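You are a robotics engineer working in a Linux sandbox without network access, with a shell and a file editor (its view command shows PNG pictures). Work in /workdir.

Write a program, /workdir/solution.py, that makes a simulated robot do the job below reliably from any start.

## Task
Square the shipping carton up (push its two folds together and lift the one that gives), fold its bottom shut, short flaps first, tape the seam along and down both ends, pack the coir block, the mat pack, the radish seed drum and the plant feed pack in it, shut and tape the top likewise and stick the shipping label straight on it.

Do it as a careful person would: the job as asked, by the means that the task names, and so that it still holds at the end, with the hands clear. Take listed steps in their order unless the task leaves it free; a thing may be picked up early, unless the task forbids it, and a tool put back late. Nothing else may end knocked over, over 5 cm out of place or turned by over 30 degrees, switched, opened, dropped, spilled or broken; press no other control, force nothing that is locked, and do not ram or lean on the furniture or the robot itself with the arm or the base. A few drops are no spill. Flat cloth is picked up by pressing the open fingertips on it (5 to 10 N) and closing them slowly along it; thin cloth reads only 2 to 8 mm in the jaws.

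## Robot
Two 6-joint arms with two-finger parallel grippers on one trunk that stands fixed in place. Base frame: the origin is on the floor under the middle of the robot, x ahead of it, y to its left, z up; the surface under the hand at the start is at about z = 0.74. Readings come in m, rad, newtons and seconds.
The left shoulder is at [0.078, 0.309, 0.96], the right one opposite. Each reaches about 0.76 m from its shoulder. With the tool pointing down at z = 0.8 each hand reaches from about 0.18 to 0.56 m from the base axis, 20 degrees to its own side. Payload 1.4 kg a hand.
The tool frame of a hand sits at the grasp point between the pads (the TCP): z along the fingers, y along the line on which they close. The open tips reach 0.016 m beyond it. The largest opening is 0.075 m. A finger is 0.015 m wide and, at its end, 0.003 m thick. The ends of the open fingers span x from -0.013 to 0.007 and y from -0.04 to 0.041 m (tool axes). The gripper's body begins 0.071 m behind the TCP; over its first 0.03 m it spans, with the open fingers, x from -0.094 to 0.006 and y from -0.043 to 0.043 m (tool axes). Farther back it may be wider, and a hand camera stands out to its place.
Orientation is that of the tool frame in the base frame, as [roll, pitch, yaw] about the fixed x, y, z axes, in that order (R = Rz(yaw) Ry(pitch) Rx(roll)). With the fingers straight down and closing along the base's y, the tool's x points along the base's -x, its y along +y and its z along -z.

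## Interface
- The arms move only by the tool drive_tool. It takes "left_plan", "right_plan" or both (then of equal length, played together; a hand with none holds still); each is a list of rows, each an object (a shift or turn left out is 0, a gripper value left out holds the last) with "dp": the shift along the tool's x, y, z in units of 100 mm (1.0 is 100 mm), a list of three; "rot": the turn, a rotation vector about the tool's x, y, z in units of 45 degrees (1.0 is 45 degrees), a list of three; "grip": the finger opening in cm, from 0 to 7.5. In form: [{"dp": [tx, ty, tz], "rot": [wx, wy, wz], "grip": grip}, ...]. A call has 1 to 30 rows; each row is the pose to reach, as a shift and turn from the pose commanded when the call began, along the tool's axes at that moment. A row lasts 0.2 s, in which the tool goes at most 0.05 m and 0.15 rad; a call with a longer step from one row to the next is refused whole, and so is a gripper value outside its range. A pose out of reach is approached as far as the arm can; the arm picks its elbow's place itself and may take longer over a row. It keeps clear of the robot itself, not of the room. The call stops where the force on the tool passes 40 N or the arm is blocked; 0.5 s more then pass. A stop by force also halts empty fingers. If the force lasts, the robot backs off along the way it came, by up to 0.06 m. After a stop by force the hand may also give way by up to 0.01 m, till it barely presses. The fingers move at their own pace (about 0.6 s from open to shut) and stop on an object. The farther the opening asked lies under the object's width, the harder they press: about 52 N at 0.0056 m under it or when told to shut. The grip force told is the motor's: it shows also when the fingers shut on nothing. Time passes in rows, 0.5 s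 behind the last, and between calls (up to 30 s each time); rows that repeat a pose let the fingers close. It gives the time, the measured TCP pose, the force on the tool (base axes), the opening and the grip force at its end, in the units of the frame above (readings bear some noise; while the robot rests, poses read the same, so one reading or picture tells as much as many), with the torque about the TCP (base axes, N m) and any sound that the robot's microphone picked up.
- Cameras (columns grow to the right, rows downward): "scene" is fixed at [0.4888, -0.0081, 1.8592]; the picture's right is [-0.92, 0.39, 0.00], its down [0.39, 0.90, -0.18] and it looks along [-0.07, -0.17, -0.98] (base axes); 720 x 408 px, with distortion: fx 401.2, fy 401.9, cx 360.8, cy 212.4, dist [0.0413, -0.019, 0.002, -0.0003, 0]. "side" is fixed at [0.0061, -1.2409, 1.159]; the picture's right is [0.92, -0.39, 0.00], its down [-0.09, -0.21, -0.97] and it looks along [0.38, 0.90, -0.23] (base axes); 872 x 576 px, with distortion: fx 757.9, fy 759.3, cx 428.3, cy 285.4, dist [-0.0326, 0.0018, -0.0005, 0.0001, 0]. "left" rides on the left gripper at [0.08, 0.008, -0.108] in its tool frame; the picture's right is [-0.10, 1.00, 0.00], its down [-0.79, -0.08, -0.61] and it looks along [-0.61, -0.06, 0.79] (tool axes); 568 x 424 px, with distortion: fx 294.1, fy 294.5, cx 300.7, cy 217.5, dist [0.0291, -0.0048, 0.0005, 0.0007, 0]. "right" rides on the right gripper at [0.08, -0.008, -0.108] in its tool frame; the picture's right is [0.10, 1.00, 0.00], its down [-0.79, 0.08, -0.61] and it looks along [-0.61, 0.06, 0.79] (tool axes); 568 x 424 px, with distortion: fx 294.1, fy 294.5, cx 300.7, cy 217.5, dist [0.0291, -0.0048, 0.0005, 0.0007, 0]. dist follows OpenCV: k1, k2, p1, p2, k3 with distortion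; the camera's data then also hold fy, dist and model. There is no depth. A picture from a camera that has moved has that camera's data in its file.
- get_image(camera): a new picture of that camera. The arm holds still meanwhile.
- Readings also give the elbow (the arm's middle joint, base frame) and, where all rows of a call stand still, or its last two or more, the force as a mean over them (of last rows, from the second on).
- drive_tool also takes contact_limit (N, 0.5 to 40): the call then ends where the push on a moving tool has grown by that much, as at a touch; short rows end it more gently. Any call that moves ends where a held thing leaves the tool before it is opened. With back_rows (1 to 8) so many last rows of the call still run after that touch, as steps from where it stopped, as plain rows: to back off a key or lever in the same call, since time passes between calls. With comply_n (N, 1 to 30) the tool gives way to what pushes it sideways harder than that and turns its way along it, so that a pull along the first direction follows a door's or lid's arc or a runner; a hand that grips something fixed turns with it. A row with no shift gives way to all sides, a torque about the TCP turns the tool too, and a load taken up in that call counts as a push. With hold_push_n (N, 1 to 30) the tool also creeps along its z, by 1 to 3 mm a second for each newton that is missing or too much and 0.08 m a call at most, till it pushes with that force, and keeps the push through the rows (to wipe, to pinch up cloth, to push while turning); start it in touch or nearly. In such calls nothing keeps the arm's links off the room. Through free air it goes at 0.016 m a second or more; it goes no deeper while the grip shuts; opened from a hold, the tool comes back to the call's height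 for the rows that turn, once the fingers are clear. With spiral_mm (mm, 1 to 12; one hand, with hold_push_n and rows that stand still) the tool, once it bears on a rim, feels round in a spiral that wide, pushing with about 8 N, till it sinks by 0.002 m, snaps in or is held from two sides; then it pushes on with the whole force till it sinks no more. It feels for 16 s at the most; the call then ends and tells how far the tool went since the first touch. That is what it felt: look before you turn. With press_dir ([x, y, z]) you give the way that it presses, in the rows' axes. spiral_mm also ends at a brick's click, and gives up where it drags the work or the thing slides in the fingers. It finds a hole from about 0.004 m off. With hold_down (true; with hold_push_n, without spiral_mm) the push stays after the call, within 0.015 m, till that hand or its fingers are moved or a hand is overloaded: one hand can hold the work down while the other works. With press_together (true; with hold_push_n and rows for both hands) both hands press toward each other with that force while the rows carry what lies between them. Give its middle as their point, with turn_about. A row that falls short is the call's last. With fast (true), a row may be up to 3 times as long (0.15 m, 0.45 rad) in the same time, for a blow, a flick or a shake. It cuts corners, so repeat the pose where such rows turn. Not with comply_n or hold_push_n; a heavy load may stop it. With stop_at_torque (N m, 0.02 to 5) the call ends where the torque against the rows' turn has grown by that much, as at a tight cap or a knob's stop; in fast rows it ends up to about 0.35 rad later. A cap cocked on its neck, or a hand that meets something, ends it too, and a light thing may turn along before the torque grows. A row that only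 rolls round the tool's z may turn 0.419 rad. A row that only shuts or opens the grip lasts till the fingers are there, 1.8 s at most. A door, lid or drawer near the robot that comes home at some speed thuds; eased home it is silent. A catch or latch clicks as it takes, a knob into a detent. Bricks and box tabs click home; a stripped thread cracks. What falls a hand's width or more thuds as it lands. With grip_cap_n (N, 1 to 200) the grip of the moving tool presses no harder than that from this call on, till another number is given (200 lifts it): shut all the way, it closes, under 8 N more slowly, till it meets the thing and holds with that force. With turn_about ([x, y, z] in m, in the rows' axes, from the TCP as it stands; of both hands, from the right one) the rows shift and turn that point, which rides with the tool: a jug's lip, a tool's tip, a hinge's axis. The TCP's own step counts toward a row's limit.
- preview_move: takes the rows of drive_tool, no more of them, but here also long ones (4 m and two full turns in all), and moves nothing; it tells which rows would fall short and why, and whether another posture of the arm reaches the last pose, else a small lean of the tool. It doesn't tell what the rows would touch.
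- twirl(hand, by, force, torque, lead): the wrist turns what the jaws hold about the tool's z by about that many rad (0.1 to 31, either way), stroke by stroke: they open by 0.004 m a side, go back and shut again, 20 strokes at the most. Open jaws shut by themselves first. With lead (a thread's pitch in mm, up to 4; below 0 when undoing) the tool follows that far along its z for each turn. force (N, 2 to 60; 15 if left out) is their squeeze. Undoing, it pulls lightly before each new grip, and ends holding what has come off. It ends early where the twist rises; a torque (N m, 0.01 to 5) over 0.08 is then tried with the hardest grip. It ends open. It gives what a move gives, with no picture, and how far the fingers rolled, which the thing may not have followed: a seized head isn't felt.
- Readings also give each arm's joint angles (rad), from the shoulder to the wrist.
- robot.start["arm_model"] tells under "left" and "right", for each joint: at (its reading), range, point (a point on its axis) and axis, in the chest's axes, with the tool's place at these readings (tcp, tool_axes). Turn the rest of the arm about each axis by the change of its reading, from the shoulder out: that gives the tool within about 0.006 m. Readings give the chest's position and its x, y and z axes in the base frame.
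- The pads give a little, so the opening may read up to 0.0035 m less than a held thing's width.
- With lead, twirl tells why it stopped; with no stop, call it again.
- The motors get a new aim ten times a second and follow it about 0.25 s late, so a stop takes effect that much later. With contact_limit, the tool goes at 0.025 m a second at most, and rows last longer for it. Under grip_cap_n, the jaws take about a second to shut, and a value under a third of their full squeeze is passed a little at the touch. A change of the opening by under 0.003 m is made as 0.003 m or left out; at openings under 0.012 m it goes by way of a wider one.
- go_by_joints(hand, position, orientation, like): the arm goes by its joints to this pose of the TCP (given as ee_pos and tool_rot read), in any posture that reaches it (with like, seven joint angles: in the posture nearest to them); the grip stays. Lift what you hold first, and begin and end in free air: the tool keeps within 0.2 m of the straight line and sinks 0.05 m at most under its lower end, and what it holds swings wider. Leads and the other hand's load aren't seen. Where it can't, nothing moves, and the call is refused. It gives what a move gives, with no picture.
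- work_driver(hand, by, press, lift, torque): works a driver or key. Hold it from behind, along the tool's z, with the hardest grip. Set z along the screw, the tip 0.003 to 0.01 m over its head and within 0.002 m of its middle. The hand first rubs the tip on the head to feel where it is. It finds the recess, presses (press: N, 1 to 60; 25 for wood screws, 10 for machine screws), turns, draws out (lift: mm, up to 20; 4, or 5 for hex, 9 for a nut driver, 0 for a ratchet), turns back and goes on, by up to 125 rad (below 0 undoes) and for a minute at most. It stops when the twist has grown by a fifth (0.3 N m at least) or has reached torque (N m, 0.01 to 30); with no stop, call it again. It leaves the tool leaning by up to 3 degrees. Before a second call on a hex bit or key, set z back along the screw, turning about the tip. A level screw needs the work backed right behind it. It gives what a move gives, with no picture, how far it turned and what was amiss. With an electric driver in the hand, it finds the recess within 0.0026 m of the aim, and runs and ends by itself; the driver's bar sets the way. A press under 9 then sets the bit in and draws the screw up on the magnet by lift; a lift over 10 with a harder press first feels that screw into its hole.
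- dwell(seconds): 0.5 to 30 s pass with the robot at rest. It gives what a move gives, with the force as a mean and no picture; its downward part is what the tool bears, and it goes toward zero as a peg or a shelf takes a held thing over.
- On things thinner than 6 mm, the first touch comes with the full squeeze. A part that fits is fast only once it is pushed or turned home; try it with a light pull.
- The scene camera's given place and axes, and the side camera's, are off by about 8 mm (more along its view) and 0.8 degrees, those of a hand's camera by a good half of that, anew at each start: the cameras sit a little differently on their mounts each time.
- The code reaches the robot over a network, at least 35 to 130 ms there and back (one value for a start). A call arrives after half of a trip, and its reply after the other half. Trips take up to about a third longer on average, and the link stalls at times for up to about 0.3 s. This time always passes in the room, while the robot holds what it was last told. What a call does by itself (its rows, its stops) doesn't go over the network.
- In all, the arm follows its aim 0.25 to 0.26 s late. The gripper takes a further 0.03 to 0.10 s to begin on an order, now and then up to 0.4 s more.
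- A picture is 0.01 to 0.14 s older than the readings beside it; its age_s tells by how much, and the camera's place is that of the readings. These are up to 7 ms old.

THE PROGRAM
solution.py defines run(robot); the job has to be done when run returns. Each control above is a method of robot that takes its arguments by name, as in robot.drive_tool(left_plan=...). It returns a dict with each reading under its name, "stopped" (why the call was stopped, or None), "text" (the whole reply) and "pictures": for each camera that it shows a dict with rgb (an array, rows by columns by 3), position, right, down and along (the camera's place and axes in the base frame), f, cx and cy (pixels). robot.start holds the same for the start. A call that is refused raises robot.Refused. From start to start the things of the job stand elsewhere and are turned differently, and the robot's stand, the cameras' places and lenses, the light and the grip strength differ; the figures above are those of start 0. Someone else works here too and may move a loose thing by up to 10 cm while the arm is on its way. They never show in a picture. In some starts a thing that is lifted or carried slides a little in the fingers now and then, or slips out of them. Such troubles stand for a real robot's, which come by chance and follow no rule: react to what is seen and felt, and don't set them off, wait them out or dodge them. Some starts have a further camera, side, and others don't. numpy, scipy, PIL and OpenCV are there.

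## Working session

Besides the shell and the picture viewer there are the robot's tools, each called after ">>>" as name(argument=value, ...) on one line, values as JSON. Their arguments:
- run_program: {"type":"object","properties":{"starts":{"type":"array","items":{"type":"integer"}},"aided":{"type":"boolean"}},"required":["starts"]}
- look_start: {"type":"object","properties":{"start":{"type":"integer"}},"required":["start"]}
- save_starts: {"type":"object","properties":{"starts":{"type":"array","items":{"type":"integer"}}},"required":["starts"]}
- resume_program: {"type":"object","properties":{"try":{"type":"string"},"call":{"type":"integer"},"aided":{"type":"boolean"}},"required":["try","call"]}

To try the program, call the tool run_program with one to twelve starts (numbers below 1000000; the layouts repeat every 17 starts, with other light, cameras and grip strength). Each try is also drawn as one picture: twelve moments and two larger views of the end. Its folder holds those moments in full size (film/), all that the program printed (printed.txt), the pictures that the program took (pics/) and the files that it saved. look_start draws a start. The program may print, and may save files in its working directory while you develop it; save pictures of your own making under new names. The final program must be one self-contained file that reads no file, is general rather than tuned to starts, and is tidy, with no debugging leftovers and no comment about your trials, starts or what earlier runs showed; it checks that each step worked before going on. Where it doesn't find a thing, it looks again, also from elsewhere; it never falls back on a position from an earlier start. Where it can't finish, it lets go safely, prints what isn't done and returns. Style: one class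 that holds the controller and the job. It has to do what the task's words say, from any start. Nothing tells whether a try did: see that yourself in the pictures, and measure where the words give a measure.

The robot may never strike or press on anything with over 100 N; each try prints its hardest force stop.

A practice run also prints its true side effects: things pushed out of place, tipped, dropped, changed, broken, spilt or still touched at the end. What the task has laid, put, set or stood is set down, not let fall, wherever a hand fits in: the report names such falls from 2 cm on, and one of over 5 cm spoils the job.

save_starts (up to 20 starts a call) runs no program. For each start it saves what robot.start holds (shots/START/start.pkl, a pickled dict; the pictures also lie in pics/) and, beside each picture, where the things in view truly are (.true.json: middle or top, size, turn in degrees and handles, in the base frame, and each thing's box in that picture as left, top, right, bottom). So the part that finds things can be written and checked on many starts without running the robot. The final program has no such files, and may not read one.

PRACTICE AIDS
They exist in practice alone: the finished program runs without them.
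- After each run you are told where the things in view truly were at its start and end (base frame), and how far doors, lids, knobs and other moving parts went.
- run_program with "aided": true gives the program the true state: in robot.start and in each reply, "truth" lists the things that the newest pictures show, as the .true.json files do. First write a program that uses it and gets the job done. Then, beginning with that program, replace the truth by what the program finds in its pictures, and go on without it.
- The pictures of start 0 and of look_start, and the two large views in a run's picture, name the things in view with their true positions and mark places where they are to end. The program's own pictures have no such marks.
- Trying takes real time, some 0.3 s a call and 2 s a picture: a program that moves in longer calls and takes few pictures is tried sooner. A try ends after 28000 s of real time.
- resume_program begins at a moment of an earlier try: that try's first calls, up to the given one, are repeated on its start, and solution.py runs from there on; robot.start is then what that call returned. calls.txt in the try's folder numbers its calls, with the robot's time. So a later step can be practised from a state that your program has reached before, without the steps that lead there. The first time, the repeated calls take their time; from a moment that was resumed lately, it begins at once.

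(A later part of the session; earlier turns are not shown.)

```bash
cd /workdir && awk '/^== 380/{f=1} f' runs/112_start150/log.txt | grep -E "^==|!|TROUBLE|confirm 0|carton |strip|reach|tape" | cut -c1-150 | head -24; sed -n '1,59p' src/70_tape.py; grep -n "def hold_flaps" -A40 src/60_carton.py | cut -d- -f2-; ls runs/112_start150/view03[789]* runs/112_start150/view040*
```

```text
== 380 taping the bottom
>> setting the carton straight, bottom up
   confirm 0.72/325 at 416,-55,865 y-11 w90 90,89,62,90 2,5,8,0 err -1,0,-2 max 3
   carton 0.77/454 at 433,-32,868 y-24 w89 90,89,55,90 2,6,3,1 err 1,1,1 max 2
== 402 setting the carton straight, bottom up
   confirm 0.69/191 at 443,-35,866 y-24 w98 89,89,59,89 0,6,3,-1 err 11,-2,-1 max 22
TROUBLE the carton has moved tape:2212 hold_flaps:1606 confirm:1291
   carton 0.72/440 at 432,-31,867 y-24 w88 89,88,57,91 2,7,2,1 err 0,2,0 max 3
== 434 taping the bottom
   confirm 0.72/191 at 443,-35,865 y-24 w98 89,88,60,90 0,7,2,-1 err 11,-2,-2 max 21
TROUBLE the carton has moved tape:2212 hold_flaps:1606 confirm:1291
   carton 0.74/444 at 432,-31,868 y-24 w88 89,88,58,91 2,8,2,2 err 1,3,1 max 4
== 466 taping the bottom
   confirm 0.71/192 at 443,-36,866 y-24 w98 89,88,60,89 0,8,2,-1 err 11,-2,-1 max 22
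TROUBLE the carton has moved tape:2212 hold_flaps:1606 confirm:1291
   carton 0.74/461 at 432,-31,867 y-24 w89 88,87,59,91 2,9,2,1 err 1,2,0 max 4
== 498 taping the bottom
   confirm 0.69/192 at 443,-35,866 y-24 w98 89,87,61,89 0,9,2,-1 err 11,-2,-1 max 22
TROUBLE the carton has moved tape:2212 hold_flaps:1606 confirm:1291
   carton 0.73/445 at 433,-32,867 y-24 w89 88,87,50,91 2,9,3,1 err 1,2,0 max 3
== 530 taping the bottom
   confirm 0.67/197 at 443,-35,866 y-24 w99 90,87,50,87 0,9,3,-1 err 12,-2,-1 max 23
TROUBLE the carton has moved tape:2212 hold_flaps:1606 confirm:1291
   carton 0.75/468 at 433,-32,867 y-24 w89 88,86,56,91 2,9,2,1 err 1,2,0 max 3

    # ------------------------------------------------------------ taping

    def take_gun(self, grasp, skew=0):
        def way_to(gun):
            return Way(gun.p + gun.R @ grasp.p, gun.R @ rot(Z, skew) @ grasp.R)

        self.travel(right=self.raised("right", way_to(self.things["gun"])._replace(grip=0.06), 0.06))
        gun = self.confirm("gun", "right")
        self.move(0.06, right=way_to(gun))
        self.grasp("right", "gun", grasp, 0.022)
        self.gun_home = self.gun_home or gun
        self.bear_gun(grasp)
        self.move(0.08, right=self.raised("right", way_to(gun), 0.05))

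    def bear_gun(self, grasp):
        arm = self.arms["right"]
        arm.held = np.c_[(GUN_BALLS[:, :3] - grasp.p) @ grasp.R, GUN_BALLS[:, 3]]
        arm.weight, arm.weight_at, arm.contact = 4.6, (vec(0.11, 0.015, 0) - grasp.p) @ grasp.R, (ROLLER - grasp.p) @ grasp.R

    def plain_grasp(self, place):
        """A grasp of the gun's handle that serves where it lies and at a place. Closing askew, the pads turn the gun square."""
        gun = self.things["gun"]
        tilt, flip, skew, along = grid(range(-20, 66, 5), (0, 180), range(-30, 31, 10), (0.015, -0.02))
        holds, turns = leaning(flip, tilt, flip), np.stack([gun.R @ rot(Z, skew), [place.R] * len(skew)], 1)
        p = vec(gun.p, place.p) + along[:, None, None] * vec(gun.R[:, 0], place.R[:, 0])
        best = self.rate("right", p, turns @ holds[:, None], 0.06, (tilt / 50) ** 2 + np.abs(skew) / 5 + 3 * (along < 0) + flip / 90,
                         ("table",), ("gun", "arm", *GOODS), [solid(gun)[1:], solid(place)[1:]], 0.012, 0.2)[0]
        return changed(best, place=place, hold=Way(along[best.index] * X, holds[best.index]), skew=skew[best.index])

    def plan_parking(self):
        """A place for the gun, clear of the work, where the hand can take it from the roller's side. It may lie there already.

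        While the carton lies and needs much room, a place farther off will do for the time being.
        """
        gun = self.things["gun"]
        self.zones.pop("gun", None)
        x, y, yaw = grid(np.arange(0.1, 0.7, 0.02), np.arange(-0.8, -0.2, 0.02), range(-40, 120, 10))
        spots, turns = np.vstack([gun.p, np.c_[x, y, 0 * x + gun.p[2]]]), np.vstack([[gun.R], rot(Z, yaw)])

        def plan(choice):
            grasp, some = choice
            q, room = true_inverse(spots[some] + turns[some] @ grasp.p, turns[some] @ grasp.R, "right", self.arms["right"].error)
            keep = np.flatnonzero((room > 0.06) & (q[:, 5] > -0.5))
            p, R = spots[keep], turns[keep]
            centres = p[:, None] + GUN_BALLS[:, :3] @ np.swapaxes(R, 1, 2)
            gap = np.min([self.free_room(centres, ("gun", *GOODS)), self.zone_gap(centres), self.zone_gap(centres - 0.02 * Z)], 0)
            gap = (gap - GUN_BALLS[:, 3]).min(1)
            crowd = sum((norm(centres - self.things[name].p) < 0.1).any(1) for name in GOODS if name in self.things)
            moves = 4 * (keep > 0) + 5.5 * (grasp is not WORKING_GRASP) + 3 * norm(p - gun.p + 0.1 * (R - gun.R)[..., 0])
            best = self.rate("right", (p + R @ grasp.p)[:, None], (R @ grasp.R)[:, None], 0.06,
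                             6 * np.maximum(1 - gap / 0.025, 0) ** 2 + 0.3 * crowd + moves, ("table",), ("gun", "carton", "arm", *GOODS))[0]
            log('   park', grasp is WORKING_GRASP, keep[best.index] > 0, p[best.index], heading(R[best.index, :, 0]), gap[best.index], best.cost, best.room, best.gap)
            return changed(best, place=changed(gun, p=p[best.index], R=R[best.index]) if keep[best.index] else gun)

        choices = [(WORKING_GRASP, slice(1)), (WORKING_GRASP, slice(None)), (Way(0.015 * X, leaning(0, 40, 0)), slice(None))]
        place = cheapest(plan, choices[:2 + ("squaring" in self.zones)], 5).place
        self.zones["gun"] = Record(boxes=solid(place), balls=vec(*[(*at.p + 0.03 * at.R[:, 0], 0.04) for at in (gun, place)]))
        return place
289:    def hold_flaps(self):
        """The left hand presses both long flaps down, one finger on each."""
        lid, carton = self.lid(), self.things["carton"]
        walls = [self.wall_toward(side * lid.R[:, 1]) for side in (1, -1)]
        start = min(np.mean([carton.flaps[wall, lid.end] for wall in walls]), 60)

        def way_at(angle, force, up=0.0):
            a, b = (self.on_flap(wall, angle, 0.058)[0] for wall in walls)
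            return by_tip((a + b) / 2 - 0.03 * lid.R[:, 0] + up * Z, lid.R @ leaning(0, 25, 0), min(norm(a - b) - 0.004, 0.075), -force * Z)

        ways = [way_at(start, 0, 0.03)._replace(grip=0.075)] + [way_at(start + part * (90 - start), 20 * part) for part in np.linspace(0, 1, 4)]
        above, *ways = map(self.easer("left", ways, range(-40, 11, 5), range(-20, 21, 10), range(-10, 11, 5)), ways)
        self.travel(left=above)
        self.confirm("carton", "left")
        self.sight_roller()
        self.move(0.04, left=ways)
        self.things["carton"] = changed(carton, flaps=carton.flaps | {(wall, lid.end): 90 for wall in WALLS})
runs/112_start150/view0371_right.pk
runs/112_start150/view0372_scene.pk
runs/112_start150/view0376_left.pk
runs/112_start150/view0378_right.pk
runs/112_start150/view0379_scene.pk
runs/112_start150/view0384_left.pk
runs/112_start150/view0386_right.pk
runs/112_start150/view0387_scene.pk
runs/112_start150/view0398_left.pk
runs/112_start150/view0400_right.pk
runs/112_start150/view0401_scene.pk
runs/112_start150/view0405_right.pk
runs/112_start150/view0406_scene.pk
```

```bash
cd /workdir && python3 - <<'E'
from ed import *
sub('''            if found.count > 40 and (found.score < 0.35 or norm(found.p - known.p) > 0.01):
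                raise Trouble("the carton has moved")
            return known
''','''            alarms = self.tries.pop(name, 0)
            if found.count > 40 and (found.score < 0.35 - 0.06 * alarms or norm(found.p - known.p) > 0.01 + 0.006 * alarms):
                self.tries[name] = alarms + 1
                raise Trouble("the carton has moved")
            return known
''')
E
./Q 112_start153 '>> moving the mat' '>> sliding' | grep -vE "^   (park|squaring|carton|spot)" | cut -c1-150 | head -64
```

```text
>> moving the mat pack aside
   relocate right [.475,-.4,.748] 13.87 9.278 .011
147 L 318,389,1023 e-3,-1,1 r0 F6,0,4 g0
148 R 654,-40,813 e-2,1,3 r0 F-13,-5,2 g73
   confirm mat  1.00/1.0 err -4,5,2 -0
152 R 676,-10,783 e1,-2,14 r1 F-15,-7,4 g73
153 R 677,-10,783 e1,-2,14 r1 F-15,-8,5 g73
TROUBLE the mat pack is not in the fingers relocate:1996 pick:1863 grasp:1854
154 L 315,390,1023 e-2,1,1 r0 F5,0,3 g0 R 676,-13,783 e3,-4,0 r1 F-8,-3,-1 g73
155 L 315,390,1023 e-2,0,0 r0 F-1,-1,0 g15
156 L 317,391,1058 e0,1,-5 r1 F-4,-3,-6 g15
157 L 315,392,1053 e-2,1,-4 r1 F0,-3,3 g15 R 676,-16,782 e2,-2,-1 r0 F13,5,-2 g73
158 R 676,-16,782 e2,-2,-1 r0 F12,5,-2 g73
159 R 671,-18,808 e-3,-4,-15 r2 F15,6,-3 g73
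160 L 318,390,1024 e-2,0,2 r0 F4,2,5 g15
161 R 317,-397,1032 e0,1,2 r0 F5,-1,3 g73
162 L 387,-3,927 e0,-1,-1 r0 F-9,6,-2 g0
163 R 378,-283,912 e-1,-1,-2 r0 F-8,3,0 g0
169 L 139,555,1024 e0,-1,1 r0 F2,4,3 g0
170 R 121,-573,1028 e1,2,2 r0 F3,-4,5 g0
172 L 517,70,944 e-3,-2,-1 r0 F-13,7,-5 g0
== 175 moving the mat pack aside
>> moving the mat pack aside
   relocate right [.475,-.4,.748] 13.206 8.618 .013
176 R 653,-41,811 e-2,3,1 r0 F-12,-3,1 g73
   confirm mat  1.00/1.0 err -4,4,2 1
180 R 681,-10,785 e7,-3,16 r1 F-11,-6,4 g73
181 R 681,-10,785 e6,-3,16 r1 F-12,-7,5 g73
TROUBLE the mat pack is not in the fingers relocate:1996 pick:1863 grasp:1854
182 L 516,70,944 e0,0,0 r0 F-4,3,-2 g0 R 681,-13,786 e6,-4,1 r1 F4,1,-3 g73
183 L 515,70,944 e-1,-1,0 r0 F-6,4,0 g15
184 L 516,71,1026 e0,1,-3 r1 F-1,0,-4 g15
185 L 515,71,1027 e-1,0,2 r0 F-10,5,-5 g15 R 675,-16,782 e2,-4,-4 r0 F11,3,0 g73
186 R 675,-16,782 e2,-4,-4 r0 F9,4,0 g73
187 R 677,-16,812 e-4,-3,-14 r2 F14,6,-4 g73
188 L 319,391,1024 e-1,1,2 r0 F6,1,5 g15
189 R 316,-398,1033 e0,0,3 r1 F5,1,3 g73
190 L 385,2,926 e-2,0,-1 r0 F-8,6,-2 g0
191 R 389,-274,902 e-1,-1,-3 r0 F-8,3,0 g0
197 L 138,554,1023 e-1,-2,1 r1 F3,4,3 g0
198 R 120,-573,1028 e0,2,1 r0 F3,-4,4 g0
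200 L 523,68,927 e-1,-1,-1 r0 F-6,4,-2 g0
== 203 moving the mat pack aside
>> moving the mat pack aside
   relocate right [.475,-.4,.748] 13.786 9.195 .014
204 R 654,-40,811 e-2,2,1 r0 F-12,-3,2 g75
   confirm mat  1.00/1.0 err -6,4,2 0
208 R 678,-10,785 e3,-4,15 r1 F-13,-6,5 g75
209 R 681,-10,785 e6,-4,16 r1 F-10,-6,6 g75
TROUBLE the mat pack is not in the fingers relocate:1996 pick:1863 grasp:1854
210 L 522,68,926 e-1,1,0 r0 F-13,8,-3 g0 R 681,-13,787 e4,-4,2 r1 F12,4,-4 g75
211 L 522,68,927 e-1,1,0 r0 F-8,4,-2 g15
212 L 524,69,1010 e1,2,-1 r0 F-10,5,-5 g15
213 L 524,71,1008 e0,1,-2 r0 F4,-2,2 g15 R 677,-16,783 e3,-3,-3 r1 F-3,-2,2 g75
214 R 677,-16,783 e3,-4,-3 r1 F-4,-1,2 g75
215 R 677,-15,811 e-4,-1,-15 r2 F15,5,-3 g75
216 L 319,389,1023 e-1,-1,1 r0 F5,-1,4 g15
217 R 317,-397,1033 e0,0,2 r1 F5,0,3 g75
218 L 393,-2,919 e-1,0,-2 r0 F-8,6,-2 g0
219 R 405,-269,885 e0,0,0 r0 F-9,4,1 g0
225 L 138,555,1025 e-1,-1,2 r1 F2,5,4 g0
226 R 120,-573,1029 e0,2,2 r0 F2,-3,4 g0
228 L 518,80,943 e-3,-1,-1 r1 F-12,6,-4 g0
== 231 moving the mat pack aside
```

```bash
cd /workdir && python3 - <<'E'
from ed import *
sub("self.pose(hand).p[2] < self.aim(hand).p[2] + 0.013:","self.pose(hand).p[2] < self.aim(hand).p[2] + 0.013 + 0.003 * min(self.tries[hand, name], 3):")
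E
./Q 112_start157 '>> moving the mat' '>> sliding' | grep -vE "^   (park|squaring|carton|spot)" | cut -c1-150 | head -9; ./Q 112_start157 ">> folding the top's short" '>> taping the top' | grep -vE "^   (park|squaring|spot)" | cut -c1-210 | head -24; ./S 112_start158 | grep -E ">>|TROUBLE|strip" | cut -c1-60 | tr '\n' '|'
```

```text
>> moving the mat pack aside
   relocate left [.45,.3,.748] 1.598 .0 .047
81 L 453,63,838 e-3,0,0 r1 F-10,8,-1 g75
   confirm mat  .99/1.0 err 2,-1,4 -1
85 L 450,64,777 e0,-2,-1 r0 F1,1,4 g75
86 L 452,67,777 e1,2,-1 r0 F8,-7,-1 g75
87 L 452,67,776 e1,2,-2 r0 F7,-5,-2 g0
88 L 452,67,776 e1,2,-2 r0 F6,-4,0 g75
TROUBLE the mat pack is not in the fingers relocate:1996 pick:1863 grasp:1854
>> folding the top's short flaps
620 L 424,77,964 e1,-1,-1 r0 F-6,4,-2 g41
621 R 416,-140,962 e-2,1,-4 r1 F0,-1,3 g40
   confirm .71/261 at 426,-31,800 y89 w90 90,90,90,90 0,0,0,1 err 4,3,4 max 5
627 L 423,76,918 e0,-1,-2 r0 F2,0,3 g41 R 417,-141,918 e-2,0,-4 r1 F1,1,3 g40
628 L 421,54,918 e-2,4,-5 r1 F-8,8,-2 g41 R 416,-119,919 e-3,-3,-5 r1 F-7,-6,-3 g40 # b:90,90,90,90 t:5,6,0,1 w89 [.345,-.034,.796] y90 t90
   fold [5.0,7.0] 4.917 [3.248,2.739]
629 L 421,36,914 e-1,4,-5 r1 F-7,10,0 g41 R 416,-102,915 e-3,-2,-4 r1 F-7,-8,0 g40 # b:90,90,90,90 t:24,25,0,1 w89 [.345,-.034,.796] y90 t90
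   fold [25.0,26.0] 5.115 [3.584,2.402]
630 L 421,19,902 e-1,4,-5 r1 F-5,9,2 g41 R 416,-84,902 e-4,-2,-4 r1 F-6,-8,3 g40 # b:90,90,90,90 t:48,48,0,1 w89 [.345,-.034,.796] y90 t90
   fold [47.0,48.0] 5.094 [3.883,2.103]
631 L 422,7,880 e-1,5,-7 r1 F-5,8,2 g41 R 417,-72,880 e-4,-3,-7 r1 F-6,-6,4 g40 # b:90,90,90,90 t:77,75,0,1 w89 [.345,-.034,.796] y90 t90
   fold [74.0,74.0] 4.621 [4.018,1.968]
632 L 425,9,862 e2,7,5 r2 F-1,0,12 g31 R 418,-76,848 e-3,-7,-10 r2 F0,-1,6 g31 # b:90,90,90,90 t:111,92,0,0 w89 [.345,-.034,.796] y90 t90
   fold [90.0,107.0] 4.824 [12.0,-6.684]
633 L 430,20,854 e7,-1,16 r3 F-5,-1,14 g0 R 416,-91,828 e-5,-3,-9 r2 F0,3,4 g0 # b:90,90,90,90 t:123,95,0,-3 w89 [.345,-.034,.796] y90 t90
   fold [94.0,121.0] 5.875 [12.0,-12.0]
TROUBLE a hand has lost its flap fold_flaps:1567 fold_pair:1535
634 L 431,18,858 e1,-2,5 r1 F-2,1,-1 g0 R 416,-90,828 e0,1,0 r0 F0,1,4 g0
635 L 432,15,862 e2,-5,8 r1 F-1,0,-1 g15 # b:90,90,90,90 t:123,93,0,-1 w89 [.345,-.034,.796] y90 t90
636 L 429,21,933 e-2,1,-6 r1 F0,0,-5 g15 # b:90,90,90,90 t:123,53,0,-1 w89 [.345,-.034,.796] y90 t90
637 L 425,23,930 e-4,1,-3 r1 F-2,1,1 g15 R 415,-88,829 e-1,2,0 r0 F2,1,4 g0
638 R 416,-87,829 e0,2,0 r1 F3,2,3 g15 # b:90,90,90,90 t:126,53,0,-1 w89 [.345,-.039,.796] y90 t90
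639 R 418,-87,868 e2,3,0 r1 F1,0,-4 g15 # b:90,90,90,90 t:88,53,0,-1 w89 [.346,-.046,.796] y91 t90
>> moving the mat pack aside|>> moving the coir block aside|>> laying the tape gun ready|>> sliding the carton|>> squaring the carton|>> standing the carton bottom up at -90 degrees|>> standing the carton bottom up at -90 degrees|>> folding the bottom's short flaps|>> standing the carton bottom up at -24 degrees|>> folding the bottom's long flaps|>> taping the bottom|   check strip 0.048 [0.47999998927116394, 0.469999998807907|>> taping the bottom|   check strip 0.048 [0.30000001192092896, 0.280000001192092|>> tipping the carton onto its end|>> tipping the carton onto its bottom|>> standing the carton top up at -90 degrees|>> packing the mat pack|>> packing the coir block|>> packing the radish seed drum|>> packing the plant feed pack|>> folding the top's short flaps|>> standing the carton top up at -24 degrees|>> folding the top's long flaps|>> taping the top|   check strip 0.064 [0.4000000059604645, 0.3799999952316284|>> taping the top|   check strip 0.064 [0.4099999964237213, 0.3799999952316284|>> putting the tape gun back|TROUBLE stopped in row 5 (right hand): the held thing left t|>> putting the tape gun back|>> sticking the label on|
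```

```bash
cd /workdir; ./mk - && export OMP_NUM_THREADS=1 && ./dry.py 3 2>&1 | tail -2 | cut -c1-200
```

```text
The carton is packed, taped and labelled.
3 406 23 steps DONE real 49 cpu 49 clock 827.4
```

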